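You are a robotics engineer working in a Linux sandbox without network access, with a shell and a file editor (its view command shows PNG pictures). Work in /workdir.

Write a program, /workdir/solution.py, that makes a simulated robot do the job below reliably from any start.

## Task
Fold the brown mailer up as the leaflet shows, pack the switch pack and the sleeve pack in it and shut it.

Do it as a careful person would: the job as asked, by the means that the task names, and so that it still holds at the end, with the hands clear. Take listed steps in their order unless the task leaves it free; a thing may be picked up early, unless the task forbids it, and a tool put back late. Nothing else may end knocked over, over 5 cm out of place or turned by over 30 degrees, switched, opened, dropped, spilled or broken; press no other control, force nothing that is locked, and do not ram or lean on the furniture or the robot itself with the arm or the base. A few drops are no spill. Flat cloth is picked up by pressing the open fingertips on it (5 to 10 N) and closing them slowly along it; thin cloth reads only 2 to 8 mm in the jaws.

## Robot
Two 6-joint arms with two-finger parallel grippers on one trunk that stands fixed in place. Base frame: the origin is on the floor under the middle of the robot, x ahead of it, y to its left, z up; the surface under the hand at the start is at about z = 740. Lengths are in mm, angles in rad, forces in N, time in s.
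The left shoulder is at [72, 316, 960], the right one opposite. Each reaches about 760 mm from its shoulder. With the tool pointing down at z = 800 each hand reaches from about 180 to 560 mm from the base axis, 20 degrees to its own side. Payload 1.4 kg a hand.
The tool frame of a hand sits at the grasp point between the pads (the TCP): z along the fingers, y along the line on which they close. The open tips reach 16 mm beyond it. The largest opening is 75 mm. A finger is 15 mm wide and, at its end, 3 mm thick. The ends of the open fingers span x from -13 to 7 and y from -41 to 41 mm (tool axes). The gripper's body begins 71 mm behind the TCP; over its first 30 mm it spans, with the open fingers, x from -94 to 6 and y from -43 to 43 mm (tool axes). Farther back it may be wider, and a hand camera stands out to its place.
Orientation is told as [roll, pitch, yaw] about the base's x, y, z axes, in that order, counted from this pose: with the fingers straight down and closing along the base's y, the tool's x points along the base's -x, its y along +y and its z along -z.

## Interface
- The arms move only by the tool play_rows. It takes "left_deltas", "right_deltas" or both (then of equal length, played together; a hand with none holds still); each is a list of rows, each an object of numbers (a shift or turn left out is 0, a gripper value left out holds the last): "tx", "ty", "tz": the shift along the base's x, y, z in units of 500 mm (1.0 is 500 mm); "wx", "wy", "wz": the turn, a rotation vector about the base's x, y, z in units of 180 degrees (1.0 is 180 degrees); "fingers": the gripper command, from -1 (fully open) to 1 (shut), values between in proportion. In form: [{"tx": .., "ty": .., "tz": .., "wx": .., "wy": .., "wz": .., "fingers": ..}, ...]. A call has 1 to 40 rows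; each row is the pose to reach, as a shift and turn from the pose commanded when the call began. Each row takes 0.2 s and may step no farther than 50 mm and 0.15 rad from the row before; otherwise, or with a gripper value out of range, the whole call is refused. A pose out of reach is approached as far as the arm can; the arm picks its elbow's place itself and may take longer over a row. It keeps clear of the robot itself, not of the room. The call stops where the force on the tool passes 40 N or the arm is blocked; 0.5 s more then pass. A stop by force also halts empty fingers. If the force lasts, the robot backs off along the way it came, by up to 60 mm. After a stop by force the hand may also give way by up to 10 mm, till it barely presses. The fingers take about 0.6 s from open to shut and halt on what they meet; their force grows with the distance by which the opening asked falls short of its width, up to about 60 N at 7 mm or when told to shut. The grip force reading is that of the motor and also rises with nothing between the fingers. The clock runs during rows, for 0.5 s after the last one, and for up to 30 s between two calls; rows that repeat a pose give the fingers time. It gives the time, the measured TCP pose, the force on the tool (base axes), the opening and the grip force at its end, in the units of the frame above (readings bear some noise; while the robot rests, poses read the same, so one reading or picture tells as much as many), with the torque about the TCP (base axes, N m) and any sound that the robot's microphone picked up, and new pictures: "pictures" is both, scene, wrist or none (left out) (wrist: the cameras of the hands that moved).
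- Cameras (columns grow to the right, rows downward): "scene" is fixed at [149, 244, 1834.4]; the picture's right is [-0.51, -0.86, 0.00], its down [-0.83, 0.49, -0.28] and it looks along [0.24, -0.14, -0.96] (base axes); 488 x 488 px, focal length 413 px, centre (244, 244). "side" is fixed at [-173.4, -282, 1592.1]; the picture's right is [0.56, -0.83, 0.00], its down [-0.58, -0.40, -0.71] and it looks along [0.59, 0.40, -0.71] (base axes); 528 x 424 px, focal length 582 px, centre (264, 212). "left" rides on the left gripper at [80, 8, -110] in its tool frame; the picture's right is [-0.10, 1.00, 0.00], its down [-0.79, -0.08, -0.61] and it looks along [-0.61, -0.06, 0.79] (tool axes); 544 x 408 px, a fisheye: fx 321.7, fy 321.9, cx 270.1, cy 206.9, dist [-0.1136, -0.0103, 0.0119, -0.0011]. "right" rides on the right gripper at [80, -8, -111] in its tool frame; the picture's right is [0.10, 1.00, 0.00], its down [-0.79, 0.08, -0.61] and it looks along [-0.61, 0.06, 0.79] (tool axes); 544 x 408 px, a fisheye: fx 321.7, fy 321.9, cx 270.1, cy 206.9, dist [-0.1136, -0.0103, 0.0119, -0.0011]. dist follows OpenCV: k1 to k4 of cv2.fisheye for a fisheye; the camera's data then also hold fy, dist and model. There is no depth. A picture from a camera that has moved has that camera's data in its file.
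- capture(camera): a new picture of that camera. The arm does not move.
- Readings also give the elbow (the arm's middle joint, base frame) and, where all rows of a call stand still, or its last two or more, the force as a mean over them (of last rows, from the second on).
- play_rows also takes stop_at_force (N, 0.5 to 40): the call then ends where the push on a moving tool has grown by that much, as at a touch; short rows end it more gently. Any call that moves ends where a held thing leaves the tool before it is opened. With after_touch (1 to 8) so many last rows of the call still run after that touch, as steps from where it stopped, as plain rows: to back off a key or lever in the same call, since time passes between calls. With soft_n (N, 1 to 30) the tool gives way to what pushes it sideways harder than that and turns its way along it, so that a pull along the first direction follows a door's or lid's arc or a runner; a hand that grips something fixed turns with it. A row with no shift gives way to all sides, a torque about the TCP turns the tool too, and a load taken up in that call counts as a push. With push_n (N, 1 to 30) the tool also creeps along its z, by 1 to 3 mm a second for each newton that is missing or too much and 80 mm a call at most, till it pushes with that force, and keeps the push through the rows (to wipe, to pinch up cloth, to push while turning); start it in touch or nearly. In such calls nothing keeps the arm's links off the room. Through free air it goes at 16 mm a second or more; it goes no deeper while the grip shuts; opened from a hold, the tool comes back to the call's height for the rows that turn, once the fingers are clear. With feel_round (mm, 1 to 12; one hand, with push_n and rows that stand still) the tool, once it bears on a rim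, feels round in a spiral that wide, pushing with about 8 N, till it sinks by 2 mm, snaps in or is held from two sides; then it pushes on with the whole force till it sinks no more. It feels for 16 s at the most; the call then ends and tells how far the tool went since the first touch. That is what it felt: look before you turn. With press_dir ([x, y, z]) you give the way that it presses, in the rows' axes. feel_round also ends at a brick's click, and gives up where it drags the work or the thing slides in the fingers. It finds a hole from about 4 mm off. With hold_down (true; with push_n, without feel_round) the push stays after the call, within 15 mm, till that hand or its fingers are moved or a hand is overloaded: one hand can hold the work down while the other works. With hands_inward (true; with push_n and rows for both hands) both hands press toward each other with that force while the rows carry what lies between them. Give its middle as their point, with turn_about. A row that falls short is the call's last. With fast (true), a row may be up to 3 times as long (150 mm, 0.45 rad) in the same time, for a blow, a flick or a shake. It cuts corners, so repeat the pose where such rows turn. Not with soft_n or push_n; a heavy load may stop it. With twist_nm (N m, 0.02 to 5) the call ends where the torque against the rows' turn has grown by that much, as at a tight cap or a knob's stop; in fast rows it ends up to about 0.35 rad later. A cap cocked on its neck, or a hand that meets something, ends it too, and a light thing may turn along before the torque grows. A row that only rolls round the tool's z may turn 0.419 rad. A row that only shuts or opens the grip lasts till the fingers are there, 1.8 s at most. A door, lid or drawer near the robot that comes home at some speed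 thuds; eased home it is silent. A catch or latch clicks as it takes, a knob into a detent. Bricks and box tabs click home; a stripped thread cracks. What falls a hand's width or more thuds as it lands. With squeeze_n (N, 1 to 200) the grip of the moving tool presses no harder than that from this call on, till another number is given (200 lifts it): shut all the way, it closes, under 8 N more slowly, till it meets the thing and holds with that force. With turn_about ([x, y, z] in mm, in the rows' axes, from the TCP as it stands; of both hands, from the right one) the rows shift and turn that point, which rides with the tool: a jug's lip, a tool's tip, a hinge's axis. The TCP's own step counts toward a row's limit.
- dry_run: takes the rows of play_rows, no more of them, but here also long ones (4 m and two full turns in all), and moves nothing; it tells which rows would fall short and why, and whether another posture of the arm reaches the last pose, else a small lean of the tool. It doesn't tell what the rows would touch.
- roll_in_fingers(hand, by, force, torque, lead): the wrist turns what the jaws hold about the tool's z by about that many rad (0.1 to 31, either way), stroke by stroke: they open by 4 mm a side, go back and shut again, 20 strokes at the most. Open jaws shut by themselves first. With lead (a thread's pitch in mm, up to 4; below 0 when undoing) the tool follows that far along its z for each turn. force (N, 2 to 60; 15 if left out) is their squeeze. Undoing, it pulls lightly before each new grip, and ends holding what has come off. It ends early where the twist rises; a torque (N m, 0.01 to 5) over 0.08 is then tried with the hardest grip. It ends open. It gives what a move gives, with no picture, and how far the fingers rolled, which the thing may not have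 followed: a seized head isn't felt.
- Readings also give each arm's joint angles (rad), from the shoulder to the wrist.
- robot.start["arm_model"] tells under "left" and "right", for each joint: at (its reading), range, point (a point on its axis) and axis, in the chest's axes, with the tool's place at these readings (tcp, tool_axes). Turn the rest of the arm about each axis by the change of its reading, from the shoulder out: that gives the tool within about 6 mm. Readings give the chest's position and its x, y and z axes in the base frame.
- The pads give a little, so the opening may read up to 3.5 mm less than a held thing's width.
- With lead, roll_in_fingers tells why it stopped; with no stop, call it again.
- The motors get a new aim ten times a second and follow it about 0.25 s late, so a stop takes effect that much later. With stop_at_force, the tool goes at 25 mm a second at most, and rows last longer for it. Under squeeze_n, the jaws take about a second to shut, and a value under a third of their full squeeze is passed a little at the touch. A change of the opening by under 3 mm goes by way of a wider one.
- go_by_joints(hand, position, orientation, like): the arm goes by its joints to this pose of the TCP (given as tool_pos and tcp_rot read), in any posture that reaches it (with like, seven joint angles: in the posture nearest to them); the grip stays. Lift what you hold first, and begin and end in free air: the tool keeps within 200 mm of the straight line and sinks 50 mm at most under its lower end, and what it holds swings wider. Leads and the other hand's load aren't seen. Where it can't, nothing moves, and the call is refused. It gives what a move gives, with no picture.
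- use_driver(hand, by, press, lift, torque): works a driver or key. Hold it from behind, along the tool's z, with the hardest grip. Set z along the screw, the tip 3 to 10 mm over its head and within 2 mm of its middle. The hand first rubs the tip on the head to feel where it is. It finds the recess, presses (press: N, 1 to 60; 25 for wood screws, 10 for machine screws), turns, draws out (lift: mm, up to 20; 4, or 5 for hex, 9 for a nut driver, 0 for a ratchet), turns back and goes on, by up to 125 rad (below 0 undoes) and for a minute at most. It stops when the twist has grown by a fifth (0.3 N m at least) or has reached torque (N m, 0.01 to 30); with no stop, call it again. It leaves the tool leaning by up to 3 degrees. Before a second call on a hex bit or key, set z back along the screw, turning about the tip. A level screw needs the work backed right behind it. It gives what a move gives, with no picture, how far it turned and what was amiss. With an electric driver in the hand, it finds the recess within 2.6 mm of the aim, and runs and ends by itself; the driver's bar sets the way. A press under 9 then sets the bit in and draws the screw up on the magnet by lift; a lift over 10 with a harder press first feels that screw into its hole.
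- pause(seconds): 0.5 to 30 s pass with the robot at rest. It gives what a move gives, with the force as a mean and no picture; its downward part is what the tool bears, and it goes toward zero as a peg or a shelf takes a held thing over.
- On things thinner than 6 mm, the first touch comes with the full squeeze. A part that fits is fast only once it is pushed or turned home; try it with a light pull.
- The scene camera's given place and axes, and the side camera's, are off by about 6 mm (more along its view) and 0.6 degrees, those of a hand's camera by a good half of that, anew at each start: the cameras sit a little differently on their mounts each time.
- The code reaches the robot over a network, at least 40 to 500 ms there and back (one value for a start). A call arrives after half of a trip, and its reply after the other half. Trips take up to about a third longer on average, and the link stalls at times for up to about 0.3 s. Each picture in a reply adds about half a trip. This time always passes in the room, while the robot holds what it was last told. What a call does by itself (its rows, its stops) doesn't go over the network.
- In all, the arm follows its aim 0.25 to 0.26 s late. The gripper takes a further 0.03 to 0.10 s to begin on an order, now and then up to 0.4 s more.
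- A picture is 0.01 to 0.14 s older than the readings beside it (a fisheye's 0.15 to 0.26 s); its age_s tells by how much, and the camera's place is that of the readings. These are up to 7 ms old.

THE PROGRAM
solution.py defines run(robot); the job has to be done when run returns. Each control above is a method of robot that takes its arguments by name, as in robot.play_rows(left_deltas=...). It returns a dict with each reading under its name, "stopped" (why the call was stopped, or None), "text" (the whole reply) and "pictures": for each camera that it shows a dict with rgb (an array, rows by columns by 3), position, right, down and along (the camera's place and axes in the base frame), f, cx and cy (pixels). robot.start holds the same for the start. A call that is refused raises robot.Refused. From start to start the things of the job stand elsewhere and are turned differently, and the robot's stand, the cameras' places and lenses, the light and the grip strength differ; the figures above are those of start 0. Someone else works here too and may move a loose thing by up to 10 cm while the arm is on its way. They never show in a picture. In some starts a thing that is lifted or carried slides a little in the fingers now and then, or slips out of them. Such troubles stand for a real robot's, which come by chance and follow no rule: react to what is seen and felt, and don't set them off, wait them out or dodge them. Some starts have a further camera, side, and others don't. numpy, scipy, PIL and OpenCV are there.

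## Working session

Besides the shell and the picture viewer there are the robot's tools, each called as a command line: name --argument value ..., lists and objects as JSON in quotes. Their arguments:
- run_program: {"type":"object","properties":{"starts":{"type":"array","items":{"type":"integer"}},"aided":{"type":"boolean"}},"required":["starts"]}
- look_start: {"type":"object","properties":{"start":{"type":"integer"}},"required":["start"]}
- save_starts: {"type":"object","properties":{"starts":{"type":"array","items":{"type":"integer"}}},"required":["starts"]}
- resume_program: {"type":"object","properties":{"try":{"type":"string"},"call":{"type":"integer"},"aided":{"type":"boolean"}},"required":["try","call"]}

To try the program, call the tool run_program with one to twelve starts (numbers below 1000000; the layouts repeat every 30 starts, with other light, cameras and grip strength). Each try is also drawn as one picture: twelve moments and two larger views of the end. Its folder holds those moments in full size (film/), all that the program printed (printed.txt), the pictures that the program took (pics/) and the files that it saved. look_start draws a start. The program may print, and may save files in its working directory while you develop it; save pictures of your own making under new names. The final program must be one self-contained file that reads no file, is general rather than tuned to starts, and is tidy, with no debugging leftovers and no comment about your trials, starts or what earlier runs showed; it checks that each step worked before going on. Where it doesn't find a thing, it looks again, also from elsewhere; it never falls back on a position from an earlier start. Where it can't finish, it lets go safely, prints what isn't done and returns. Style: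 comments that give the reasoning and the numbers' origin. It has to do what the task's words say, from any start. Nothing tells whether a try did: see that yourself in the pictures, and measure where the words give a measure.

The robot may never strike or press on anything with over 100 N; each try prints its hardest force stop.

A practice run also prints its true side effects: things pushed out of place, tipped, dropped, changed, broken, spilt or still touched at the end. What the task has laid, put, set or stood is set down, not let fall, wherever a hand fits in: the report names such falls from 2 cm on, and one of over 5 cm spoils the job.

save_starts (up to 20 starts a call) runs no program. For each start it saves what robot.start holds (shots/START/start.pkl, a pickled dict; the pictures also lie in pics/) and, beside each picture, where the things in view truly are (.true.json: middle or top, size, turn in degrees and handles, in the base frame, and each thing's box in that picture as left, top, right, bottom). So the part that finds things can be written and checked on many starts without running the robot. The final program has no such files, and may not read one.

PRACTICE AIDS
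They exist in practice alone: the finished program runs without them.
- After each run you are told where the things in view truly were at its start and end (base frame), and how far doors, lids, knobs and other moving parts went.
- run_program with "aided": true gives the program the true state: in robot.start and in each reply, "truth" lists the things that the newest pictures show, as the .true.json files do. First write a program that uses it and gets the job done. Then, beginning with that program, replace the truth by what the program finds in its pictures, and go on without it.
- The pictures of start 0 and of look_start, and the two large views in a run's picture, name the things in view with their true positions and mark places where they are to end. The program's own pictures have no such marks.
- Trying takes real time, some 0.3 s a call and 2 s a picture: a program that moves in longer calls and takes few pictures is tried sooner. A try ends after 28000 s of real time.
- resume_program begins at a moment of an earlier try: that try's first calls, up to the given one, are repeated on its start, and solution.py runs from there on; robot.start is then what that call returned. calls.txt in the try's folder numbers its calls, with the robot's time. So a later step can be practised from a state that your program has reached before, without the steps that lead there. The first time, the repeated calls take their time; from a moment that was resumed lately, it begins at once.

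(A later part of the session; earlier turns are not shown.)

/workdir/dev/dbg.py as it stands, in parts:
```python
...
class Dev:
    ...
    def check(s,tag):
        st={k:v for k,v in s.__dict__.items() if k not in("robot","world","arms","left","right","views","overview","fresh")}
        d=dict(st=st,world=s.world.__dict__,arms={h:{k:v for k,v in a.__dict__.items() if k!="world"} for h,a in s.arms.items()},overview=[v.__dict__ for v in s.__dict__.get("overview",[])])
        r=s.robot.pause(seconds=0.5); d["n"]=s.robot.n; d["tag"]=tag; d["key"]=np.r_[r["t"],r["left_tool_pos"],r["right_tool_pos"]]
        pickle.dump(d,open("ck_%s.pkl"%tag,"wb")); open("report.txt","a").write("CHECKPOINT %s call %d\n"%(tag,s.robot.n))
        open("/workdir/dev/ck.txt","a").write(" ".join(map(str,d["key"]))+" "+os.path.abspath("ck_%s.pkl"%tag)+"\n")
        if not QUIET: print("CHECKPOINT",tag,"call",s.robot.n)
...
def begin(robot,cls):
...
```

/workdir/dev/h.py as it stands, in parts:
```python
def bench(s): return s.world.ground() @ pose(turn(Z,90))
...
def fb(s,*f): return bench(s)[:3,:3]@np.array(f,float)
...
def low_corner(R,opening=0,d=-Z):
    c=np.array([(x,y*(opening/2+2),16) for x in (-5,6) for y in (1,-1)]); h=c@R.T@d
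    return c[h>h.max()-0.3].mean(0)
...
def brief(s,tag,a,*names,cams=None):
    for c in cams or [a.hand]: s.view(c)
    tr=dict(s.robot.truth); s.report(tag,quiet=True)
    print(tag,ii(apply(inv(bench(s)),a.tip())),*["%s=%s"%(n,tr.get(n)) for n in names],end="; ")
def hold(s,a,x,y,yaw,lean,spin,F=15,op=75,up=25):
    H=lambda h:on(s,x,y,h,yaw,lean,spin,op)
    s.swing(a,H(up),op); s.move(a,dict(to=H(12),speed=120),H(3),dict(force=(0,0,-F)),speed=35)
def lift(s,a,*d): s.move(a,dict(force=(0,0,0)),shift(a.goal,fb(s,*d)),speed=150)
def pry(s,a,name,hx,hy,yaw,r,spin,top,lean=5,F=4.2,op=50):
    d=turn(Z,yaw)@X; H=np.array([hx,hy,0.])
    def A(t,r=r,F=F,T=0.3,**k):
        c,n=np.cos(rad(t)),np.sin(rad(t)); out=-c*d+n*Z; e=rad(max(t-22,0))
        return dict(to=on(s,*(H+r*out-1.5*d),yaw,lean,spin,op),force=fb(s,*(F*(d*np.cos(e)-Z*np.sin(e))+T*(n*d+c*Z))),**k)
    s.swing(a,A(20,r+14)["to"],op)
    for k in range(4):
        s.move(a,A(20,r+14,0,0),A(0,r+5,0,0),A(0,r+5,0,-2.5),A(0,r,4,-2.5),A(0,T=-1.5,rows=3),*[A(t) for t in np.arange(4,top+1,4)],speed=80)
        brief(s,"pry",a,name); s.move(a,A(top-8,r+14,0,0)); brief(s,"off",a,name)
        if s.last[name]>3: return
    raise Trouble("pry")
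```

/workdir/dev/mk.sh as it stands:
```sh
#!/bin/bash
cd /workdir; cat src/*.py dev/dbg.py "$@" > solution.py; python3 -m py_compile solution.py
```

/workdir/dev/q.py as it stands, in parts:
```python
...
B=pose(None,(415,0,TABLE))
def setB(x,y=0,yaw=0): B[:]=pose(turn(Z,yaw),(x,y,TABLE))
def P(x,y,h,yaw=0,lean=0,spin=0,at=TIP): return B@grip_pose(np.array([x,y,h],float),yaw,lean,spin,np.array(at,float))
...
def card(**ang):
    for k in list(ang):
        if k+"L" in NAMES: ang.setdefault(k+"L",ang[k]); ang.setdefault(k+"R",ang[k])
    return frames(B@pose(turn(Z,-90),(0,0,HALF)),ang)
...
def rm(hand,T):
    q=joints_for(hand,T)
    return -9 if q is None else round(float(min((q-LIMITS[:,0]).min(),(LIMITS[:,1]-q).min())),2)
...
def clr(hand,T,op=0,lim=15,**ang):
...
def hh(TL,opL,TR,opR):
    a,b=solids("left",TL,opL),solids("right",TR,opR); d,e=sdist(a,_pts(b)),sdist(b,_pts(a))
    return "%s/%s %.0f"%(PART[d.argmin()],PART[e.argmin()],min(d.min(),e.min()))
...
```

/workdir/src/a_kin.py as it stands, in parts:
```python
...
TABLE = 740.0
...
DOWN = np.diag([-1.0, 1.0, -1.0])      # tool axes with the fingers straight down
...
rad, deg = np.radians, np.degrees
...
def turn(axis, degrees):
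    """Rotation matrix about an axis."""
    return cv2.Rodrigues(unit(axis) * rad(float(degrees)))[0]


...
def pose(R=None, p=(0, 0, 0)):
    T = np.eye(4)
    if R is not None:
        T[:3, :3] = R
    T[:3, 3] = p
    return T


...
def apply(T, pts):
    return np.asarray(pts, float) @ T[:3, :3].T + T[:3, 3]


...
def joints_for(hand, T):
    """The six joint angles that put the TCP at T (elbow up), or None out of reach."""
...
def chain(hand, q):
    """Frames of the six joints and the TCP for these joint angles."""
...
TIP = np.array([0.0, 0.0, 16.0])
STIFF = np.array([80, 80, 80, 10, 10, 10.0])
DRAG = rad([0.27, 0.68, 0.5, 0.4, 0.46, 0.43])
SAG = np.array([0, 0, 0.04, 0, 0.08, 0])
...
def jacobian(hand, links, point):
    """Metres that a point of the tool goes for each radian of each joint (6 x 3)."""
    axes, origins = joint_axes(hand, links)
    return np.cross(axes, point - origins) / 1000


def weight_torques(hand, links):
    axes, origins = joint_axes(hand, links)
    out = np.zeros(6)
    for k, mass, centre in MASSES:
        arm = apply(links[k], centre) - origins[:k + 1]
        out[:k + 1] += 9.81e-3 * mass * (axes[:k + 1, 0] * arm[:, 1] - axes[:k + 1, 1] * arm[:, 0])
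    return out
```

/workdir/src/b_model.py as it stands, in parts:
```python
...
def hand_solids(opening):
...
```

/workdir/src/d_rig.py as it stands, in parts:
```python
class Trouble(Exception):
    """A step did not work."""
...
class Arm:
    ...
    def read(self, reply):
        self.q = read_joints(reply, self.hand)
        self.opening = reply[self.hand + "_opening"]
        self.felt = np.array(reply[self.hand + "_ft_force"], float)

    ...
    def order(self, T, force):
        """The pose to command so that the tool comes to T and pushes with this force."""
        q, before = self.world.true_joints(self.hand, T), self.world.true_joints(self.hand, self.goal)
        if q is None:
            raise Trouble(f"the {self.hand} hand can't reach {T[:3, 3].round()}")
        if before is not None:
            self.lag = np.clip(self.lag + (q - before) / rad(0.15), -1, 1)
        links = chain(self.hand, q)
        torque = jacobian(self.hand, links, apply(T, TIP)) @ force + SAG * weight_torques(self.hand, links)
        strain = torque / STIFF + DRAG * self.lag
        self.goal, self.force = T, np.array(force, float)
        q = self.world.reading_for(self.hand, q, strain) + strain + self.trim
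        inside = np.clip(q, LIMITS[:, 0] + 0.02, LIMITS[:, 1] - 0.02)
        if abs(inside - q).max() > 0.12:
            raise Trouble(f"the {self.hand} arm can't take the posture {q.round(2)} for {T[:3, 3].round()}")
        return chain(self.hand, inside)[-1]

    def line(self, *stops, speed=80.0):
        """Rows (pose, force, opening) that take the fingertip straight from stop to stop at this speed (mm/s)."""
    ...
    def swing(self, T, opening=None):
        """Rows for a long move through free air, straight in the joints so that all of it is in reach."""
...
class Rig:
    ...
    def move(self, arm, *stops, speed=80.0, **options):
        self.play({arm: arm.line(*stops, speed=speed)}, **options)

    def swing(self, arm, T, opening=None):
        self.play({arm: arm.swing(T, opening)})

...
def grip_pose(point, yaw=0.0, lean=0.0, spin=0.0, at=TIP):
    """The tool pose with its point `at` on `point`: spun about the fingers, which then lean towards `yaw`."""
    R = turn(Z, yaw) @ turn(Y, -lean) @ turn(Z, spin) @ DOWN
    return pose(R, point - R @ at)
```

resume_program --try "runs/029_start26" --call 58 --aided true

```text
start 26: the program ran to its end; ended at 132 s after 39 calls; force stops 0; side effects: sm box right side is still touched; picture: runs/038_start26/film.png
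truly, at the start (base frame, mm): brown mailer middle [392.0, 27.0, 742.0], turned -76.0 degrees; switch pack middle [404.0, -317.0, 749.0], turned -107.0 degrees; brown mailer inside top [395.0, 28.0, 743.0], turned -76.0 degrees; sleeve pack middle [565.0, 377.0, 748.0], turned 3.0 degrees; brown mailer right front ear middle [336.0, -105.0, 742.0], turned to -0.0 degrees (shut 90.0, open 0.0); brown mailer right outer wall middle [421.0, -93.0, 742.0], turned to -0.0 degrees (shut 90.0, open 0.0); brown mailer right wall top middle [429.0, -126.0, 742.0], turned to -0.0 degrees (shut 90.0, open 0.0); brown mailer right inner wall middle [437.0, -158.0, 742.0], turned to -0.0 degrees (shut 90.0, open 0.0); brown mailer front wall middle [307.0, 7.0, 742.0], turned to -0.0 degrees (shut 90.0, open 0.0); brown mailer right back ear middle [502.0, -64.0, 742.0], turned to -0.0 degrees (shut 90.0, open 0.0); brown mailer back wall middle [476.0, 48.0, 742.0], turned to -0.0 degrees (shut 90.0, open 0.0); brown mailer left front ear middle [281.0, 119.0, 742.0], turned to -0.0 degrees (shut 90.0, open 0.0); brown mailer left inner wall middle [346.0, 213.0, 742.0], turned to -0.0 degrees (shut 90.0, open 0.0); brown mailer left outer wall middle [362.0, 148.0, 742.0], turned to -0.0 degrees (shut 90.0, open 0.0); brown mailer right lid wing middle [584.0, -33.0, 742.0], turned to -0.0 degrees (shut 90.0, open 0.0); brown mailer left wall top middle [354.0, 181.0, 742.0], turned to -0.0 degrees (shut 90.0, open 0.0)
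truly, at the end (base frame, mm): brown mailer middle [407.0, -1.0, 741.0], turned -91.0 degrees; switch pack middle [404.0, -317.0, 749.0], turned -107.0 degrees; brown mailer inside top [411.0, -1.0, 743.0], turned -91.0 degrees; sleeve pack middle [565.0, 377.0, 748.0], turned 3.0 degrees; brown mailer right outer wall middle [405.0, -125.0, 741.0], turned to -0.1 degrees (shut 90.0, open 0.0); brown mailer right wall top middle [405.0, -159.0, 741.0], turned to 0.6 degrees (shut 90.0, open 0.0); brown mailer right inner wall middle [404.0, -192.0, 742.0], turned to 0.0 degrees (shut 90.0, open 0.0); brown mailer right back ear middle [491.0, -117.0, 742.0], turned to 0.5 degrees (shut 90.0, open 0.0); brown mailer right front ear middle [320.0, -114.0, 742.0], turned to 0.5 degrees (shut 90.0, open 0.0); brown mailer left back ear middle [495.0, 102.0, 762.0], turned to 55.5 degrees (shut 90.0, open 0.0); brown mailer left inner wall middle [411.0, 190.0, 742.0], turned to 0.1 degrees (shut 90.0, open 0.0); brown mailer left wall top middle [410.0, 157.0, 742.0], turned to 0.2 degrees (shut 90.0, open 0.0); brown mailer left outer wall middle [410.0, 123.0, 742.0], turned to 0.1 degrees (shut 90.0, open 0.0); brown mailer back wall middle [495.0, -2.0, 741.0], turned to 0.0 degrees (shut 90.0, open 0.0); brown mailer left lid wing middle [582.0, 101.0, 742.0], turned to 0.0 degrees (shut 90.0, open 0.0); brown mailer front wall middle [321.0, 1.0, 742.0], turned to 0.1 degrees (shut 90.0, open 0.0)
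truly, parts that move: brown mailer right front ear turns from 90 (shut) to 0 (open) degrees: -0 at the start, -0 to 0.5 on the way, 0.5 at the end; brown mailer right outer wall turns from 90 (shut) to 0 (open) degrees: -0 at the start, -0.1 to 0.1 on the way, -0.1 at the end; brown mailer right wall top turns from 90 (shut) to 0 (open) degrees: -0 at the start, -0 to 0.6 on the way, 0.6 at the end; brown mailer right inner wall turns from 90 (shut) to 0 (open) degrees: -0 at the start, -0 to 0.1 on the way, 0 at the end; brown mailer front wall turns from 90 (shut) to 0 (open) degrees: -0 at the start, -0 to 0.1 on the way, 0.1 at the end; brown mailer right back ear turns from 90 (shut) to 0 (open) degrees: -0 at the start, -0 to 0.5 on the way, 0.5 at the end; brown mailer back wall turns from 90 (shut) to 0 (open) degrees: -0 at the start, -0 to 2.6 on the way, 0 at the end; brown mailer left front ear turns from 90 (shut) to 0 (open) degrees: -0 at the start, -0 to -0 on the way, 0 at the end
resumed /workdir/runs/029_start26/ck_ear.pkl mismatch 0.4
pry (83,107,34) bearL=36.1; off (82,125,30) bearL=13.0; under (100,127,2) bearL=15.2; in (107,89,2) bearL=45.8 back=2.6 M=(410, 17, 741, -89, 0); a80 (72,81,35) bearL=103.4 back=0.9 lid=-1.1 M=(410, 17, 741, -89, 0); a35 (98,77,28) bearL=114.7 back=0.0 M=(410, 17, 741, -89, 0); CHECKPOINT half call 80
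b100 (43,75,44) bearL=60.1 back=0.0 lid=None M=(407, -1, 742, -91, 0); b130 (19,77,31) bearL=60.1 back=0.0 lid=None M=(407, -1, 742, -91, 0); b140 (12,77,26) bearL=60.1 back=0.0 lid=None M=(407, -1, 742, -91, 0); b150 (10,78,20) bearL=60.1 back=0.0 lid=None M=(407, -1, 742, -91, 0); rest (97,167,80) bearL=55.5 back=0.0 lid=None M=(407, -1, 741, -91, 0); CHECKPOINT back call 97
```

```bash
cd /workdir
python3 - <<'E'
s=open('/workdir/dev/h.py').read()
s=s[:s.index("def pry(")]+'''def put(s,p,R,op=None,at=TIP): return bench(s)@pose(R,np.array(p,float)-R@(at if op is None else low_corner(R,op)))
def ori(yaw,lean,spin): return grip_pose(np.zeros(3),yaw,lean,spin)[:3,:3]
def pry(s,a,name,hx,hy,yaw,r,spin,top,tilt=0,lean=5,F=4.2,op=50):
    d=turn(Z,yaw)@X; H=np.array([hx,hy,0.]); O=turn(np.cross(Z,d),-lean)@turn(d,tilt)@ori(yaw,0,spin)
    def A(t,r=r,F=F,T=0.3,**k):
        c,n=np.cos(rad(t)),np.sin(rad(t)); out=-c*d+n*Z; e=rad(max(t-22,0))
        return dict(to=put(s,H+r*out-1.5*d,O,op),force=fb(s,*(F*(d*np.cos(e)-Z*np.sin(e))+T*(n*d+c*Z))),**k)
    s.swing(a,A(20,r+14)["to"],op)
    for k in range(4):
        s.move(a,A(20,r+14,0,0),A(0,r+5,0,0),A(0,r+5,0,-2.5),A(0,r,4,-2.5),A(0,T=-1.5,rows=3),*[A(t) for t in np.arange(4,top+1,4)],speed=80)
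        brief(s,"pry",a,name); s.move(a,A(top-8,r+14,0,0)); brief(s,"off",a,name,"M")
        if s.last[name]>3: return
    raise Trouble("pry")
'''
open('/workdir/dev/h.py','w').write(s)
E
cd dev; python3 - <<'E'
from q import *
setB(410,12)
for tilt in (10,20,30):
    O=turn(X,-5)@turn(-Y,tilt)@DOWN; print(tilt,O[:,2],clr("left",B@pose(O,np.array([176,112,3])-O@TIP),50))
for yaw in (-90,-75,-60):
  for lean in (62,67): print(yaw,lean,clr("left",P(140,140,20,yaw,lean,90),40,lim=8),"|",clr("left",P(135,60,30,yaw,lean,90),40,lim=8))
for y,lean in ((-160,40),(-170,35)):
  for b in (100,120,140): print(clr("right",P(0,y,7,90,lean,0),75,back=b,lid=10,lim=12))
for b in (30,60,90,120,140):
    c,n=np.cos(rad(b)),np.sin(rad(b)); print(b,clr("left",P(56.5+73*c+7*n,68,1.5+73*n-7*c,-90,62,90),0,back=b,wingL=15,lim=8))
E
```

```text
10 [ 0.17 -0.09 -0.98] room -9 lid:f-0=3 wingL:f-0=1
20 [ 0.34 -0.08 -0.94] room 0.84 lid:f-0=3 wingL:f-0=-0
30 [ 0.5  -0.08 -0.86] room 1.06 lid:f-0=3 wingL:f-0=-0
-90 62 room -9 | room 0.47 lid:f+0=5
-90 67 room -9 | room 0.38 lid:f+0=5
-75 62 room 0.5 | room 0.58 lid:f+0=5
-75 67 room 0.42 | room 0.51 lid:f+0=5
-60 62 room 0.65 | room 0.77 back:f+0=7 lid:f+0=5
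-60 67 room 0.58 | room 0.72 back:f+0=7 lid:f+0=5 wingL:f+0=8
room 0.74 wingR:body0=4 outerR:f-0=8 topR:f-0=3 innerR:f-0=0
room 0.74 wingR:f+3=9 outerR:f-0=8 topR:f-0=3 innerR:f-0=0
room 0.74 outerR:f-0=8 topR:f-0=3 innerR:f-0=0
room 0.74 wingR:body0=4 topR:f+0=9 innerR:f+0=1
room 0.74 wingR:f+3=8 topR:f+0=9 innerR:f+0=1
room 0.74 topR:f+0=9 innerR:f+0=1
30 room 0.47 back:f+0=8 lid:f-0=-3 bearL:f+0=8 wingL:f-2=-9
60 room 0.47 back:f+0=5 lid:f-0=-3 wingL:f-2=-9
90 room 0.47 back:f+0=8 lid:f+0=-0 wingL:f+0=-0
120 room 0.47 lid:f+0=-0 wingL:f+0=1
140 room 0.47 lid:f+0=0 wingL:f+0=2
```

```bash
cd /workdir; cat > dev/e8.py <<'E'
def run(robot):
    s,tag=begin(robot,Setup)
    L,R=s.left,s.right; w=s.world
    def A(t,r=74,F=None,op=0,y=66):
        c,n=np.cos(rad(t)),np.sin(rad(t)); N=np.array([-n,0,c]); F=0.6+t/140 if F is None else F
        O=ori(-75-min(t,75)/5,64,90)
        return dict(to=put(s,np.array([56.5+r*c,y,1.5+r*n])-(3+4*n)*N,O,op),force=fb(s,*(F*N)))
    if tag=="ear":
        lift(s,R,0,0,20); hold(s,R,160,-35,50,35,20)
        pry(s,L,"wingL",178,82,-90,52,90,36,tilt=25)
        lift(s,R,0,0,20); hold(s,R,-10,25,90,30,0)
        s.check("wing")
    S=lambda x,y,h:put(s,(x,y,h),ori(-75,64,90),60)
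    s.swing(L,S(150,146,25),60)
    s.move(L,S(152,138,0),dict(to=S(156,104,0),force=fb(s,0,-1,-1)),speed=40); brief(s,"under",L,"wingL")
    s.move(L,dict(to=S(156,96,12),force=fb(s,0,0,.6)),dict(to=S(148,66,16),force=fb(s,0,-1,.7)),A(15),speed=50); brief(s,"in",L,"wingL","back","lid","M")
    s.move(L,*[A(t) for t in range(20,71,10)]); brief(s,"a70",L,"wingL","back","lid","M",cams=["left","side"])
    s.move(L,*[A(t,F=0) for t in (55,40,22)]); brief(s,"a22",L,"wingL","back","M")
    s.move(L,A(20,F=0,y=150),dict(rows=4,open=0),A(18,F=0)); brief(s,"re",L,"wingL","back","M")
    lift(s,R,0,0,30); hold(s,R,0,-163,90,40,0,18)
    s.check("half")
    t0=30
    for top in (100,130,140,150):
        s.move(L,*[A(t) for t in range(t0,top+1,10)]); t0=top; brief(s,"b%d"%top,L,"back","lid","M",cams=["side","left"])
    s.move(L,*[A(t,F=0) for t in range(135,55,-15)]); lift(s,L,0,90,20);brief(s,"rest",L,"wingL","back","lid","M",cams=["side","left"])
    s.check("back")
E
sed -i 's/A(15),speed=50/A(15,op=60),speed=50/; s/\[A(t) for t in range(20,71,10)\]/[A(t,op=60) for t in range(20,71,10)]/; s/A(t,F=0) for t in (55,40,22)/A(t,F=0,op=60) for t in (55,40,22)/; s/A(20,F=0,y=150),dict(rows=4,open=0)/A(20,F=0,y=170,op=60),dict(A(18,F=0,y=150),rows=4,open=0)/' dev/e8.py
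bash dev/mk.sh dev/h.py dev/e8.py
```

```text
(no output)
```

resume_program --try "runs/029_start26" --call 58 --aided true

```text
start 26: the program crashed; ended at 94 s after 3 calls; force stops 0; side effects: sm box lid is still touched; picture: runs/039_start26/film.png
truly, at the start (base frame, mm): brown mailer middle [392.0, 27.0, 742.0], turned -76.0 degrees; switch pack middle [404.0, -317.0, 749.0], turned -107.0 degrees; brown mailer inside top [395.0, 28.0, 743.0], turned -76.0 degrees; sleeve pack middle [565.0, 377.0, 748.0], turned 3.0 degrees; brown mailer right front ear middle [336.0, -105.0, 742.0], turned to -0.0 degrees (shut 90.0, open 0.0); brown mailer right outer wall middle [421.0, -93.0, 742.0], turned to -0.0 degrees (shut 90.0, open 0.0); brown mailer right wall top middle [429.0, -126.0, 742.0], turned to -0.0 degrees (shut 90.0, open 0.0); brown mailer right inner wall middle [437.0, -158.0, 742.0], turned to -0.0 degrees (shut 90.0, open 0.0); brown mailer front wall middle [307.0, 7.0, 742.0], turned to -0.0 degrees (shut 90.0, open 0.0); brown mailer right back ear middle [502.0, -64.0, 742.0], turned to -0.0 degrees (shut 90.0, open 0.0); brown mailer back wall middle [476.0, 48.0, 742.0], turned to -0.0 degrees (shut 90.0, open 0.0); brown mailer left front ear middle [281.0, 119.0, 742.0], turned to -0.0 degrees (shut 90.0, open 0.0); brown mailer left inner wall middle [346.0, 213.0, 742.0], turned to -0.0 degrees (shut 90.0, open 0.0); brown mailer left outer wall middle [362.0, 148.0, 742.0], turned to -0.0 degrees (shut 90.0, open 0.0); brown mailer right lid wing middle [584.0, -33.0, 742.0], turned to -0.0 degrees (shut 90.0, open 0.0); brown mailer left wall top middle [354.0, 181.0, 742.0], turned to -0.0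 degrees (shut 90.0, open 0.0)
truly, at the end (base frame, mm): brown mailer middle [411.0, 19.0, 742.0], turned -88.0 degrees; switch pack middle [404.0, -317.0, 749.0], turned -107.0 degrees; brown mailer inside top [415.0, 19.0, 743.0], turned -88.0 degrees; sleeve pack middle [565.0, 377.0, 748.0], turned 3.0 degrees; brown mailer right lid wing middle [588.0, -78.0, 742.0], turned to 0.3 degrees (shut 90.0, open 0.0); brown mailer lid middle [584.0, 26.0, 742.0], turned to 0.1 degrees (shut 90.0, open 0.0); brown mailer left back ear middle [492.0, 137.0, 742.0], turned to 0.1 degrees (shut 90.0, open 0.0); brown mailer tuck flap middle [665.0, 29.0, 742.0], turned to 0.2 degrees (shut 90.0, open 0.0); brown mailer left outer wall middle [406.0, 143.0, 742.0], turned to -0.0 degrees (shut 90.0, open 0.0); brown mailer left wall top middle [405.0, 177.0, 742.0], turned to 0.2 degrees (shut 90.0, open 0.0); brown mailer left lid wing middle [580.0, 130.0, 742.0], turned to 0.0 degrees (shut 90.0, open 0.0); brown mailer left inner wall middle [404.0, 210.0, 742.0], turned to 0.1 degrees (shut 90.0, open 0.0); brown mailer back wall middle [498.0, 23.0, 742.0], turned to -0.1 degrees (shut 90.0, open 0.0); brown mailer right back ear middle [501.0, -92.0, 742.0], turned to 0.3 degrees (shut 90.0, open 0.0); brown mailer left front ear middle [321.0, 131.0, 742.0], turned to 0.0 degrees (shut 90.0, open 0.0); brown mailer right outer wall middle [416.0, -105.0, 742.0], turned to 0.1 degrees (shut 90.0, open 0.0)
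truly, parts that move: brown mailer right front ear turns from 90 (shut) to 0 (open) degrees: -0 at the start, -0 to -0 on the way, -0 at the end; brown mailer right outer wall turns from 90 (shut) to 0 (open) degrees: -0 at the start, -0 to 0.1 on the way, 0.1 at the end; brown mailer right wall top turns from 90 (shut) to 0 (open) degrees: -0 at the start, -0 to 0.1 on the way, 0.1 at the end; brown mailer right inner wall turns from 90 (shut) to 0 (open) degrees: -0 at the start, -0 to -0 on the way, -0 at the end; brown mailer front wall turns from 90 (shut) to 0 (open) degrees: -0 at the start, -0 to -0 on the way, -0 at the end; brown mailer right back ear turns from 90 (shut) to 0 (open) degrees: -0 at the start, -0 to 0.3 on the way, 0.3 at the end; brown mailer back wall turns from 90 (shut) to 0 (open) degrees: -0 at the start, -0.1 to -0 on the way, -0.1 at the end; brown mailer left front ear turns from 90 (shut) to 0 (open) degrees: -0 at the start, -0 to -0 on the way, 0 at the end
resumed /workdir/runs/029_start26/ck_ear.pkl mismatch 0.4
   # 61 stopped in row 7 (right hand): the arm was blocked (hand on something outside); the commanded pose is now the measured one
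Traceback (most recent call last):
  File "solution.py", line 926, in run
    lift(s,R,0,0,20); hold(s,R,160,-35,50,35,20)
                      ~~~~^^^^^^^^^^^^^^^^^^^^^^
  File "solution.py", line 903, in hold
    s.swing(a,H(up),op); s.move(a,dict(to=H(12),speed=120),H(3),dict(force=(0,0,-F)),speed=35)
                         ~~~~~~^^^^^^^^^^^^^^^^^^^^^^^^^^^^^^^^^^^^^^^^^^^^^^^^^^^^^^^^^^^^^^^
  File "solution.py", line 712, in move
    self.play({arm: arm.line(*stops, speed=speed)}, **options)
    ~~~~~~~~~^^^^^^^^^^^^^^^^^^^^^^^^^^^^^^^^^^^^^^^^^^^^^^^^^
  File "solution.py", line 672, in play
    raise Trouble(why)
<run_path>.Trouble: stopped in row 7 (right hand): the arm was blocked (hand on something outside); the commanded pose is now the measured one
```

```bash
cd /workdir; cat > /tmp/an.py <<'E'
import sys,pickle; sys.path.insert(0,'/workdir/dev')
from q import *
np.set_printoptions(precision=1)
out=[]
for f in glob.glob('runs/*/joints.txt'):
    for l in open(f):
        p=l.split('|')
        if len(p)<9: continue
        g=lambda i:np.array(p[i].split()[1:],float); h="left" if p[0].split()[1]=="l" else "right"
        q=g(8); s=rad(g(2)); A=chain(h,q+s)[-1]; C=chain(h,q)[-1]
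        out.append((round(np.linalg.norm(A[:3,3]-C[:3,3])),f[5:8],p[0],g(2),g(5),g(6)))
out.sort(key=lambda x:-x[0]); seen=set()
for o in out:
    if o[0] not in seen and len(seen)<6: seen.add(o[0]); print(*o)
l=open('runs/039_start26/joints.txt').readlines()[-1].split('|'); q=np.array(l[8].split()[1:],float); K=chain("right",q); s=jacobian("right",K,apply(K[-1],TIP))@(-15*Z)/STIFF
print(deg(s),chain("right",q+s)[-1][:3,3]-K[-1][:3,3],l[6])
E
python3 /tmp/an.py; grep -h "blocked" runs/*/printed.txt | cut -c1-120 | sort | uniq -c | head -5
```

```text
118 016  32 r  8  [ 0.1  9.4  4.9  2.9 -1.6  0.5] [  0.   0. -20.] [1.6 1.1 0.2]
114 029  45 r  8  [0.1 6.3 4.  7.5 0.3 1. ] [  0.   0. -15.] [ 2.6  0.3 16.6]
113 033 110 r 15  [0.5 6.2 4.1 7.5 1.1 0.5] [  0.   0. -15.] [ 0.  -2.1 17.2]
109 027  45 r  8  [0.1 6.3 3.5 7.3 0.3 0.9] [  0.   0. -14.] [-1.5 -1.1 15.5]
98 017  32 r 10  [ 0.1  8.4  4.3  1.4 -0.4 -0.1] [  0.   0. -25.] [ 1.5  0.9 27.1]
89 032  66 r  7  [0.2 5.8 3.2 5.1 2.5 0.8] [  0.   0. -15.] [ 1.5  0.9 18.2]
[0.  6.4 3.8 9.9 2.2 0.5] [-78.2 -42.6 -92.9]  felt   0.40   0.20   0.00 
      1    # 61 stopped in row 7 (right hand): the arm was blocked (hand on something outside); the commanded pose is now the me
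      1 <run_path>.Trouble: stopped in row 7 (right hand): the arm was blocked (hand on something outside); the commanded pose i
```

```bash
cd /workdir; python3 - <<'E'
s=open('/workdir/src/d_rig.py').read()
s=s.replace("""        torque = jacobian(self.hand, links, apply(T, TIP)) @ force + SAG * weight_torques(self.hand, links)
        strain = torque / STIFF + DRAG * self.lag
""","""        J = jacobian(self.hand, links, apply(T, TIP))
        bend = J @ force / STIFF
        # The robot calls the arm blocked when it trails its command by some 12 cm: push less than that takes.
        bend /= max(1, np.linalg.norm(bend @ J) / 0.1)
        strain = bend + SAG * weight_torques(self.hand, links) / STIFF + DRAG * self.lag
""")
open('/workdir/src/d_rig.py','w').write(s)
E
bash dev/mk.sh dev/h.py dev/e8.py
```

```text
(no output)
```

resume_program --try "runs/029_start26" --call 58 --aided true

```text
start 26: the program ran to its end; ended at 147 s after 45 calls; force stops 0; side effects: sm box right side is still touched; sm box right roll is still touched; picture: runs/040_start26/film.png
truly, at the start (base frame, mm): brown mailer middle [392.0, 27.0, 742.0], turned -76.0 degrees; switch pack middle [404.0, -317.0, 749.0], turned -107.0 degrees; brown mailer inside top [395.0, 28.0, 743.0], turned -76.0 degrees; sleeve pack middle [565.0, 377.0, 748.0], turned 3.0 degrees; brown mailer right front ear middle [336.0, -105.0, 742.0], turned to -0.0 degrees (shut 90.0, open 0.0); brown mailer right outer wall middle [421.0, -93.0, 742.0], turned to -0.0 degrees (shut 90.0, open 0.0); brown mailer right wall top middle [429.0, -126.0, 742.0], turned to -0.0 degrees (shut 90.0, open 0.0); brown mailer right inner wall middle [437.0, -158.0, 742.0], turned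 to -0.0 degrees (shut 90.0, open 0.0); brown mailer front wall middle [307.0, 7.0, 742.0], turned to -0.0 degrees (shut 90.0, open 0.0); brown mailer right back ear middle [502.0, -64.0, 742.0], turned to -0.0 degrees (shut 90.0, open 0.0); brown mailer back wall middle [476.0, 48.0, 742.0], turned to -0.0 degrees (shut 90.0, open 0.0); brown mailer left front ear middle [281.0, 119.0, 742.0], turned to -0.0 degrees (shut 90.0, open 0.0); brown mailer left inner wall middle [346.0, 213.0, 742.0], turned to -0.0 degrees (shut 90.0, open 0.0); brown mailer left outer wall middle [362.0, 148.0, 742.0], turned to -0.0 degrees (shut 90.0, open 0.0); brown mailer right lid wing middle [584.0, -33.0, 742.0], turned to -0.0 degrees (shut 90.0, open 0.0); brown mailer left wall top middle [354.0, 181.0, 742.0], turned to -0.0 degrees (shut 90.0, open 0.0)
truly, at the end (base frame, mm): brown mailer middle [382.0, 8.0, 742.0], turned -83.0 degrees; switch pack middle [404.0, -317.0, 749.0], turned -107.0 degrees; brown mailer inside top [386.0, 8.0, 743.0], turned -83.0 degrees; sleeve pack middle [565.0, 377.0, 748.0], turned 3.0 degrees; brown mailer right wall top middle [401.0, -149.0, 741.0], turned to 0.2 degrees (shut 90.0, open 0.0); brown mailer right inner wall middle [405.0, -182.0, 742.0], turned to 0.3 degrees (shut 90.0, open 0.0); brown mailer right outer wall middle [397.0, -116.0, 741.0], turned to -0.0 degrees (shut 90.0, open 0.0); brown mailer left lid wing middle [507.0, 128.0, 824.0], turned to 8.3 degrees (shut 90.0, open 0.0); brown mailer right back ear middle [473.0, -97.0, 762.0], turned to 1.1 degrees (shut 90.0, open 0.0); brown mailer left back ear middle [445.0, 131.0, 762.0], turned to 1.3 degrees (shut 90.0, open 0.0); brown mailer right front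 ear middle [311.0, -117.0, 742.0], turned to 1.3 degrees (shut 90.0, open 0.0); brown mailer right lid wing middle [535.0, -79.0, 821.0], turned to -1.4 degrees (shut 90.0, open 0.0); brown mailer lid middle [522.0, 25.0, 821.0], turned to -0.6 degrees (shut 90.0, open 0.0); brown mailer left wall top middle [363.0, 164.0, 742.0], turned to 0.2 degrees (shut 90.0, open 0.0); brown mailer left inner wall middle [358.0, 197.0, 742.0], turned to 0.1 degrees (shut 90.0, open 0.0); brown mailer back wall middle [460.0, 17.0, 763.0], turned to 43.4 degrees (shut 90.0, open 0.0)
truly, parts that move: brown mailer right front ear turns from 90 (shut) to 0 (open) degrees: -0 at the start, -0 to 1.7 on the way, 1.3 at the end; brown mailer right outer wall turns from 90 (shut) to 0 (open) degrees: -0 at the start, -0.1 to 2.7 on the way, -0 at the end; brown mailer right wall top turns from 90 (shut) to 0 (open) degrees: -0 at the start, -0 to 4.9 on the way, 0.2 at the end; brown mailer right inner wall turns from 90 (shut) to 0 (open) degrees: -0 at the start, -0 to 0.3 on the way, 0.3 at the end; brown mailer front wall turns from 90 (shut) to 0 (open) degrees: -0 at the start, -0 to 0.1 on the way, 0.1 at the end; brown mailer right back ear turns from 90 (shut) to 0 (open) degrees: -0 at the start, -2.2 to 1.2 on the way, 1.1 at the end; brown mailer back wall turns from 90 (shut) to 0 (open) degrees: -0 at the start, -0 to 88.5 on the way, 43.4 at the end; brown mailer left front ear turns from 90 (shut) to 0 (open) degrees: -0 at the start, -0 to -0 on the way, 0 at the end
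resumed /workdir/runs/029_start26/ck_ear.pkl mismatch 0.4
pry (176,71,34) wingL=5.3; off (182,115,31) wingL=5.3 M=(410, 19, 742, -88, 0); CHECKPOINT wing call 70
under (163,96,30) wingL=11.7; in (142,62,35) wingL=18.8 back=10.8 lid=1.9 M=(410, 19, 741, -88, 0); a70 (99,62,76) wingL=18.2 back=55.2 lid=-3.9 M=(410, 19, 741, -88, 0); a22 (134,60,51) wingL=10.5 back=28.1 M=(410, 19, 741, -88, 0); re (129,80,13) wingL=17.7 back=21.8 M=(410, 18, 741, -89, 0); CHECKPOINT half call 86
b100 (64,70,74) back=79.9 lid=-0.6 M=(399, 10, 752, -89, 5); b130 (40,76,62) back=84.7 lid=-4.2 M=(386, 7, 744, -84, 2); b140 (35,76,57) back=87.8 lid=-6.5 M=(385, 7, 741, -84, 0); b150 (35,74,56) back=88.5 lid=-6.7 M=(385, 7, 741, -84, 0); rest (101,155,85) wingL=8.3 back=43.4 lid=-0.6 M=(382, 8, 742, -83, 0); CHECKPOINT back call 103
```

```bash
cd /workdir; python3 dev/v.py 040 3 0.8 b100:si b140:si b140:l; awk -F'|' '$1>86{print $1 "|" $3 "|" $6 "|" $7 "|" $8}' runs/040_start26/joints.txt | tail -6 | tr -s ' '; grep "b1[04]0" runs/040_start26/report.txt
```

```text
89 t134 b100  | 409.9 12.1 -88.3  || M=(399, 10, 752, -89, 5) back=80 bearL=2.1 bearR=-2.2 fearR=1.7 outerR=2.4 topR=2.9 wingL=8 wingR=-1.0
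95 t138 b140  | 409.9 12.1 -88.3  || M=(385, 7, 741, -84, 0) back=88 bearL=1.5 bearR=-1.3 fearR=1.4 lid=-6 wingL=8 wingR=-12
```

View /workdir/dev/a.png

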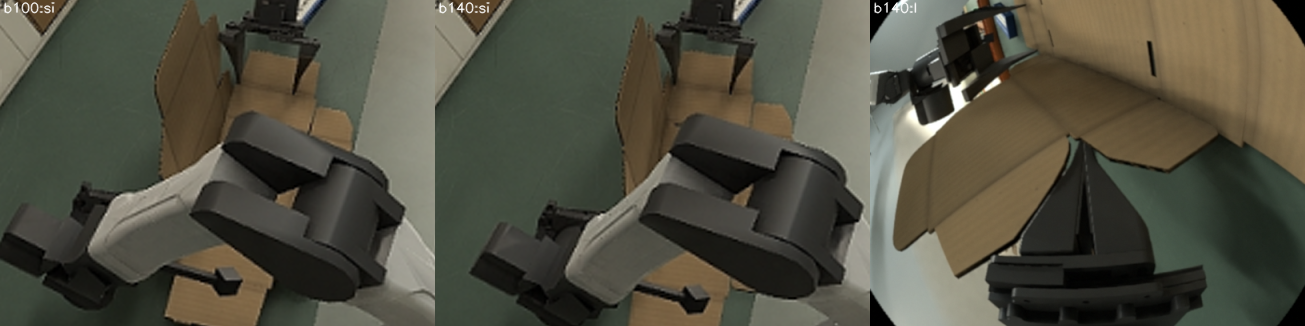

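```bash
cd /workdir; cat > dev/j.py <<'E'
"""j.py RUN from to: force implied by strain"""
import sys; sys.path.insert(0,'/workdir/dev')
from q import *
np.set_printoptions(precision=1)
for l in open(glob.glob('/workdir/runs/%s*'%sys.argv[1])[0]+'/joints.txt'):
    p=l.split('|')
    if not int(sys.argv[2])<=int(p[0].split()[0])<=int(sys.argv[3]): continue
    g=lambda i:np.array(p[i].split()[1:],float); h="left" if p[0].split()[1]=="l" else "right"
    K=chain(h,g(8)); J=jacobian(h,K,apply(K[-1],TIP)); s=rad(g(2))-DRAG*np.clip(g(1)/.3,-1,1)-SAG*weight_torques(h,K)/STIFF
    F=np.linalg.lstsq(J/(STIFF*DRAG)[:,None],s/DRAG,rcond=None)[0]
    print(p[0],"strain",g(2),"ff",g(5),"est",F,"miss",g(7))
E
python3 dev/j.py 040 71 100 | tr -s ' '
```

```text
 71 l 10 strain [-0.2 0.8 0.3 -0.4 -0.8 0.3] ff [0. 0. 0.] est [-0.1 -0.1 0.1] miss [0.6 0.4 0.8]
 72 l 9 strain [ 1.3 1.1 0.1 -1.1 0.5 0.6] ff [ 0. -1. -1.] est [ 1. -3.2 -1.5] miss [3. 6.4 1.3]
 74 l 8 strain [ 1.2 -1.6 0.6 1.1 -3.3 0.9] ff [-0.2 -0. 0.7] est [-2.7 -1.4 1.9] miss [ 9.2 11.2 -10. ]
 76 l 6 strain [ 1.1 -1.8 0.1 3.6 -4.9 1.2] ff [-1. -0. 0.4] est [-3.9 -0.8 3.1] miss [ 9.5 10.3 -21. ]
 79 l 6 strain [ 0.3 0.7 0.5 -1.2 -0.5 1. ] ff [0. 0. 0.] est [ 0.5 -2.1 0.2] miss [ 3.6 8.2 -2.1]
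 81 l 17 strain [ 1.7 -0.7 0.1 -1.9 -0.4 0.9] ff [0. 0. 0.] est [ 2. -6.3 -1.7] miss [ 0.1 14.3 -8.4]
 83 r 5 strain [ 0.2 -1.5 -0.5 -0.2 -0.5 -0.3] ff [0. 0. 0.] est [ 0.1 0.6 -0.2] miss [-2.9 -2.8 -6.4]
 84 r 6 strain [-0.1 -1.3 1. -0.4 -0.4 0.1] ff [0. 0. 0.] est [-0.1 0.2 -0.7] miss [ 3.6 -0.1 -1.2]
 85 r 8 strain [-0.1 5.4 2.9 2.6 7.4 0.5] ff [ 0. 0. -18.] est [ -0.7 0.1 -15.9] miss [ 1.7 -2.1 -0.1]
 87 l 8 strain [ 1.2 -0.9 1.7 2.2 -1.6 1. ] ff [-1.3 -0. -0.2] est [-2.2 -2.1 -0.4] miss [13.2 6. -2.5]
 90 l 4 strain [ 2. 0.1 1.7 3.9 -2.1 0.7] ff [-1.2 -0. -1. ] est [-4.9 -4.3 -1.8] miss [25.3 11.9 -1.1]
 93 l 2 strain [ 2.2 0.1 2.5 3.8 -1.7 0.3] ff [-1. -0. -1.2] est [-4.6 -5.4 -3.4] miss [31.3 12.6 1.9]
 96 l 2 strain [ 2.3 2.2 2.5 5.7 -0.6 -0.7] ff [-0.8 -0. -1.4] est [-6. -4.8 -6.1] miss [38.9 10.5 11.2]
 99 l 12 strain [-0.2 0.6 -0.1 -0.8 0.2 0.7] ff [0. 0. 0.] est [ 1.3 -0.8 -0.7] miss [1.7 0.2 0.8]
100 l 5 strain [-0.4 0.8 -0.6 0.4 -0.6 -0.5] ff [0. 0. 0.] est [-0. 0.2 0.1] miss [ 0.2 -0.8 1.1]
```

```bash
cd /workdir
cd dev; python3 - <<'E'
from q import *
for x0 in (390,420):
  setB(x0,0)
  for yaw,lean,y in ((45,60,20),(60,62,20),(60,66,0),(75,66,20)):
    print(x0,yaw,lean,y,*[clr("right",P(-18,y,5,yaw,lean,-90),0,back=b,lid=15,lim=3).replace("floor:","") for b in (120,135)],sep=" | ")
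for x0 in (410,440):
  setB(x0,0)
  for yaw,lean in ((0,35),(-30,45),(-45,50),(-60,55)):
    print(x0,yaw,lean,clr("left",P(-100,50,3,yaw,lean,90),0,back=76,front=15,lim=3),"|",clr("left",P(-62,50,48,yaw,lean,90),0,back=76,front=90,lim=3),"|",clr("left",P(-24,50,36,yaw,lean,90),0,back=76,front=140,lim=3),"|",hh(P(-24,50,36,yaw,lean,90),0,P(12,-15,6,90,40,0),10))
print(clr("right",P(12,-15,6,90,40,0),10,back=76,front=140))
E
```

```text
390 | 45 | 60 | 20 | room 0.26 f-0=-0 lid:body0=-7 tuck:w11=-19 wingR:body0=-9 slab=20 | room 0.26 f-0=-0 lid:w22=-20 tuck:w22=-10 wingR:w22=-27 slab=20
390 | 60 | 62 | 20 | room 0.35 f-0=-0 front:body0=2 back:f+4=-3 lid:body0=-17 bearR:f+4=-2 wingR:w11=-25 outerR:body0=2 | room 0.35 f-0=-0 front:body0=2 back:f-4=-5 lid:body0=-18 bearR:body0=-8 wingR:w22=-33 outerR:body0=2
390 | 60 | 66 | 0 | room 0.19 body0=-3 front:body0=-3 lid:body0=-1 fearR:body0=-1 bearR:f+4=-2 wingR:body0=-17 outerR:body0=-3 table:body=-0 | room 0.19 body0=-3 front:body0=-3 back:f+3=-0 lid:body0=-15 fearR:body0=-1 bearR:body0=-8 wingR:w22=-29 outerR:body0=-3 table:body=-0
390 | 75 | 66 | 20 | room 0.51 body0=-3 back:body0=-18 lid:body0=-18 bearR:body0=-18 wingR:w11=-27 outerR:body0=-3 table:body=-0 | room 0.51 body0=-3 back:body0=-18 lid:body0=-18 bearR:body0=-18 wingR:w22=-29 outerR:body0=-3 table:body=-0
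420 | 45 | 60 | 20 | room 0.36 f-0=-0 lid:body0=-7 tuck:w11=-17 wingR:body0=-9 | room 0.36 f-0=-0 lid:w22=-21 tuck:w22=-10 wingR:w22=-27
420 | 60 | 62 | 20 | room 0.46 f-0=-0 front:body0=2 back:f+4=-3 lid:body0=-17 bearR:f+4=-2 wingR:w11=-25 outerR:body0=2 | room 0.46 f-0=-0 front:body0=2 back:f-4=-5 lid:body0=-18 bearR:body0=-8 wingR:w22=-33 outerR:body0=2
420 | 60 | 66 | 0 | room 0.31 body0=-3 front:body0=-3 lid:body0=-1 fearR:body0=-1 bearR:f+4=-2 wingR:w11=-17 outerR:body0=-3 table:body=-0 | room 0.31 body0=-3 front:body0=-3 back:f+3=-0 lid:body0=-15 fearR:body0=-1 bearR:body0=-8 wingR:w22=-29 outerR:body0=-3 table:body=-0
420 | 75 | 66 | 20 | room 0.63 body0=-3 back:body0=-18 lid:body0=-18 bearR:body0=-18 wingR:w11=-27 outerR:body0=-3 table:body=-0 | room 0.63 body0=-3 back:body0=-18 lid:body0=-18 bearR:body0=-18 wingR:w22=-29 outerR:body0=-3 table:body=-0
410 0 35 room -0.37 front:f+0=-4 slab=-7 | room -0.26 front:f-0=1 slab=31 | room -0.16 | cam/f+ 21
410 -30 45 room 0.26 front:f+0=-4 slab=-10 | room 0.36 front:f-0=0 slab=27 | room 0.46 front:f+0=2 | body/f+ 35
410 -45 50 room 0.26 front:f+0=-4 slab=-10 | room 0.36 front:f-0=-1 slab=19 | room 0.51 front:f+0=1 | f+/f+ 46
410 -60 55 room 0.32 front:f+0=-4 fearL:f+1=1 slab=-5 | room 0.45 front:f+0=-4 fearL:f+1=-0 slab=25 | room 0.61 front:f+0=0 | f+/f+ 50
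440 0 35 room -0.28 front:f+0=-4 slab=16 | room -0.18 front:f-0=1 | room -0.1 | cam/f+ 22
440 -30 45 room 0.35 front:f+0=-4 slab=4 | room 0.45 front:f-0=0 | room 0.5 front:f+0=2 | body/f+ 33
440 -45 50 room 0.36 front:f+0=-4 slab=5 | room 0.47 front:f-0=-1 | room 0.63 front:f+0=1 | f+/f+ 46
440 -60 55 room 0.45 front:f+0=-4 fearL:f+1=1 slab=17 | room 0.57 front:f+0=-4 fearL:f+1=-0 | room 0.73 front:f+0=0 | f+/f+ 50
room 0.93 floor:f+0=-1 front:f+1=3 back:body0=12 lid:w11=2 tuck:w11=-13 fearR:cam3=15 wingR:w11=7
```

```bash
cd /workdir/dev; cat > /tmp/c.py <<'E'
from q import *
setB(410,12)
def clinch(a,xa=22,ya=86,r=47,yaw=-90,lean=None):
    c,n=np.cos(rad(a)),np.sin(rad(a)); dx,dz=56.5+r*c+5*n-xa,1.5+r*n-5*c-5
    lean=np.interp(a,(50,140),(44,62)) if lean is None else lean
    f=grip_pose(np.zeros(3),yaw,lean)[:3,2]; v=np.array([dx,-(f[0]*dx+f[2]*dz)/f[1],dz]); op=np.linalg.norm(v); y=-v/op
    O=np.c_[np.cross(y,f),y,f]
    return B@pose(O,np.array([xa,ya,5])+v/2-O@TIP),op,v
for a in (50,60,75,90,105,120,140):
    T,op,v=clinch(a); print(a,v.round(),round(op),clr("left",T,op,back=a,wingL=8,lim=6))
for a in (95,105,115):
  for yaw,lean,spin in ((45,40,0),(50,55,-90),(30,35,0)): print(a,yaw,clr("right",P(-15,30,6,yaw,lean,spin),10,back=a,lid=3,lim=10),hh(P(45,66,70,-90,62,90),0,P(-15,30,6,yaw,lean,spin),10))
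E
PYTHONPATH=. python3 /tmp/c.py
```

```text
Traceback (most recent call last):
  File "/tmp/c.py", line 1, in <module>
    from q import *
  File "/workdir/dev/q.py", line 3, in <module>
    for _f in sorted(glob.glob('/workdir/src/*.py')): exec(open(_f).read())
                                                      ~~~~^^^^^^^^^^^^^^^^^
  File "<string>", line 6, in <module>
ModuleNotFoundError: No module named 'cv2'
```

```bash
cd /workdir/dev; python3 - < /tmp/c.py
```

```text
50 [ 69. -30.  29.] 80 room 0.78 floor:f+0=-1 back:f-0=-4 lid:f-0=-4 bearL:f-1=3 wingL:f-2=-9 outerL:f+0=-1 innerL:f+3=-1 table:f+=1
60 [ 62. -34.  35.] 79 room 0.74 floor:f+0=-1 back:f-0=-3 lid:f-1=-5 wingL:f-2=-9 outerL:f+0=-1 topL:f+2=6 innerL:f+3=0 table:f+=-1
75 [ 51. -35.  41.] 74 room 0.69 floor:f+0=-2 back:f-0=-3 lid:f-1=-6 bearL:f+1=4 wingL:body0=-11 outerL:f+0=-1 topL:f+2=4 innerL:f+2=2 table:f+=-2
90 [ 40. -34.  44.] 68 room 0.64 floor:f+0=-1 back:f-0=-1 lid:f-0=-1 bearL:f+1=-2 wingL:body0=-2 outerL:f+0=-1 topL:f+2=4 innerL:f+2=5 table:f+=-1
105 [ 27. -30.  43.] 59 room 0.59 floor:f+0=-1 back:f-0=-1 lid:f-0=1 bearL:f+1=-5 wingL:f-1=3 outerL:f+0=-1 table:f+=1
120 [ 15. -25.  40.] 49 room 0.54 floor:f+0=-1 back:f-0=-1 lid:f-0=3 bearL:f+1=-7 wingL:f-0=5 outerL:f+0=-0
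140 [  2. -16.  31.] 35 room 0.47 floor:f+0=0 back:f-0=-0 bearL:f+2=-7 outerL:f+0=2
95 45 room 1.04 floor:f+0=-1 lid:f-3=6 tuck:w11=4 f+/f+ 38
95 50 room 0.6 floor:f-0=-3 lid:body0=10 wingR:f+3=6 f+/f+ 54
95 30 room 1.17 floor:f+0=-1 lid:f-3=3 tuck:w11=4 f+/f+ 37
105 45 room 1.04 floor:f+0=-1 lid:body0=-7 tuck:w11=-19 f+/f+ 38
105 50 room 0.6 floor:f-0=-3 lid:body0=0 tuck:w11=0 bearR:f+3=8 wingR:f+3=2 f+/f+ 54
105 30 room 1.17 floor:f+0=-1 lid:body0=-9 tuck:w11=-20 wingL:f+3=5 f+/f+ 37
115 45 room 1.04 floor:f+0=-1 lid:body0=-18 tuck:w11=-34 wingL:f+3=9 f+/f+ 38
115 50 room 0.6 floor:f-0=-3 back:f+3=9 lid:body0=-10 tuck:w11=-19 bearR:f-3=6 wingR:w11=-7 f+/f+ 54
115 30 room 1.17 floor:f+0=-1 lid:body0=-18 tuck:w11=-34 wingL:body0=2 f+/f+ 37
```

```bash
cd /workdir/dev; cat > /tmp/c.py <<'E'
from q import *
def twist(wall,a,e,phi,u=100,r=30):
    g=1 if wall=="back" else -1; ear=("bear" if g>0 else "fear")+"L"
    E=card(**{wall:a,ear:e})[ear]
    z=np.array([np.cos(rad(phi)),-g*np.sin(rad(phi)),0]); O=np.c_[np.cross(Z,z),Z,z]
    if O[1,0]>0: O=O*[-1,-1,1]
    return E@pose(O,np.array([-u,g*(56.5+r),0])-O@TIP)
H=hand_solids(3)
for x0 in (410,):
  setB(x0,12)
  for wall in ("back","front"):
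    for phi in (0,15,30,45):
        row=[]
        for a in (0,20,45,70,90,110,125,140):
            ok=[(e,rm("left",T)) for e in range(-50,61,5) for T in [twist(wall,a,e,phi)] if apply(T,H)[[1,2,3,4,6,7,8,9,10,11,12,13],:,2].min()>TABLE+6 and rm("left",T)>0.05]
            row.append("%d:%s"%(a,"%d..%d(%.1f)"%(ok[0][0],ok[-1][0],max(o[1] for o in ok)) if ok else "-"))
        print(x0,wall,phi,*row)
    print([joints_for("left",twist(wall,a,e,30)) for a,e in ((0,25),(90,0),(140,-20))])
E
python3 - < /tmp/c.py
```

```text
410 back 0 0:30..60(0.8) 20:25..60(1.1) 45:55..60(0.8) 70:- 90:- 110:- 125:- 140:-
410 back 15 0:- 20:20..60(0.8) 45:30..60(1.1) 70:- 90:- 110:- 125:- 140:-
410 back 30 0:- 20:- 45:15..60(1.1) 70:20..60(1.0) 90:- 110:-20..-20(0.1) 125:-20..-15(0.3) 140:-20..-15(0.3)
410 back 45 0:- 20:- 45:30..60(0.5) 70:-5..60(1.2) 90:-30..60(1.0) 110:-30..20(0.8) 125:-35..5(0.7) 140:-35..0(0.5)
[None, array([ 0.13,  0.8 ,  1.76,  0.37,  0.54, -1.32]), array([ 0.19,  0.63,  2.31, -0.36,  0.7 , -1.92])]
410 front 0 0:30..60(0.9) 20:45..60(0.8) 45:- 70:- 90:- 110:- 125:- 140:-
410 front 15 0:30..60(0.6) 20:30..60(0.9) 45:45..60(0.7) 70:- 90:- 110:- 125:- 140:-
410 front 30 0:35..60(0.3) 20:25..60(0.7) 45:25..60(1.0) 70:35..60(0.7) 90:- 110:- 125:- 140:-
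410 front 45 0:- 20:25..60(0.4) 45:15..60(0.9) 70:0..60(0.9) 90:-10..55(0.8) 110:-10..0(0.4) 125:-10..-10(0.1) 140:-
[array([ 0.12,  1.04,  2.74, -1.66,  0.77,  0.92]), array([0.03, 0.83, 2.25, 0.02, 0.52, 1.63]), array([0.06, 0.83, 2.06, 0.51, 0.6 , 2.3 ])]
```

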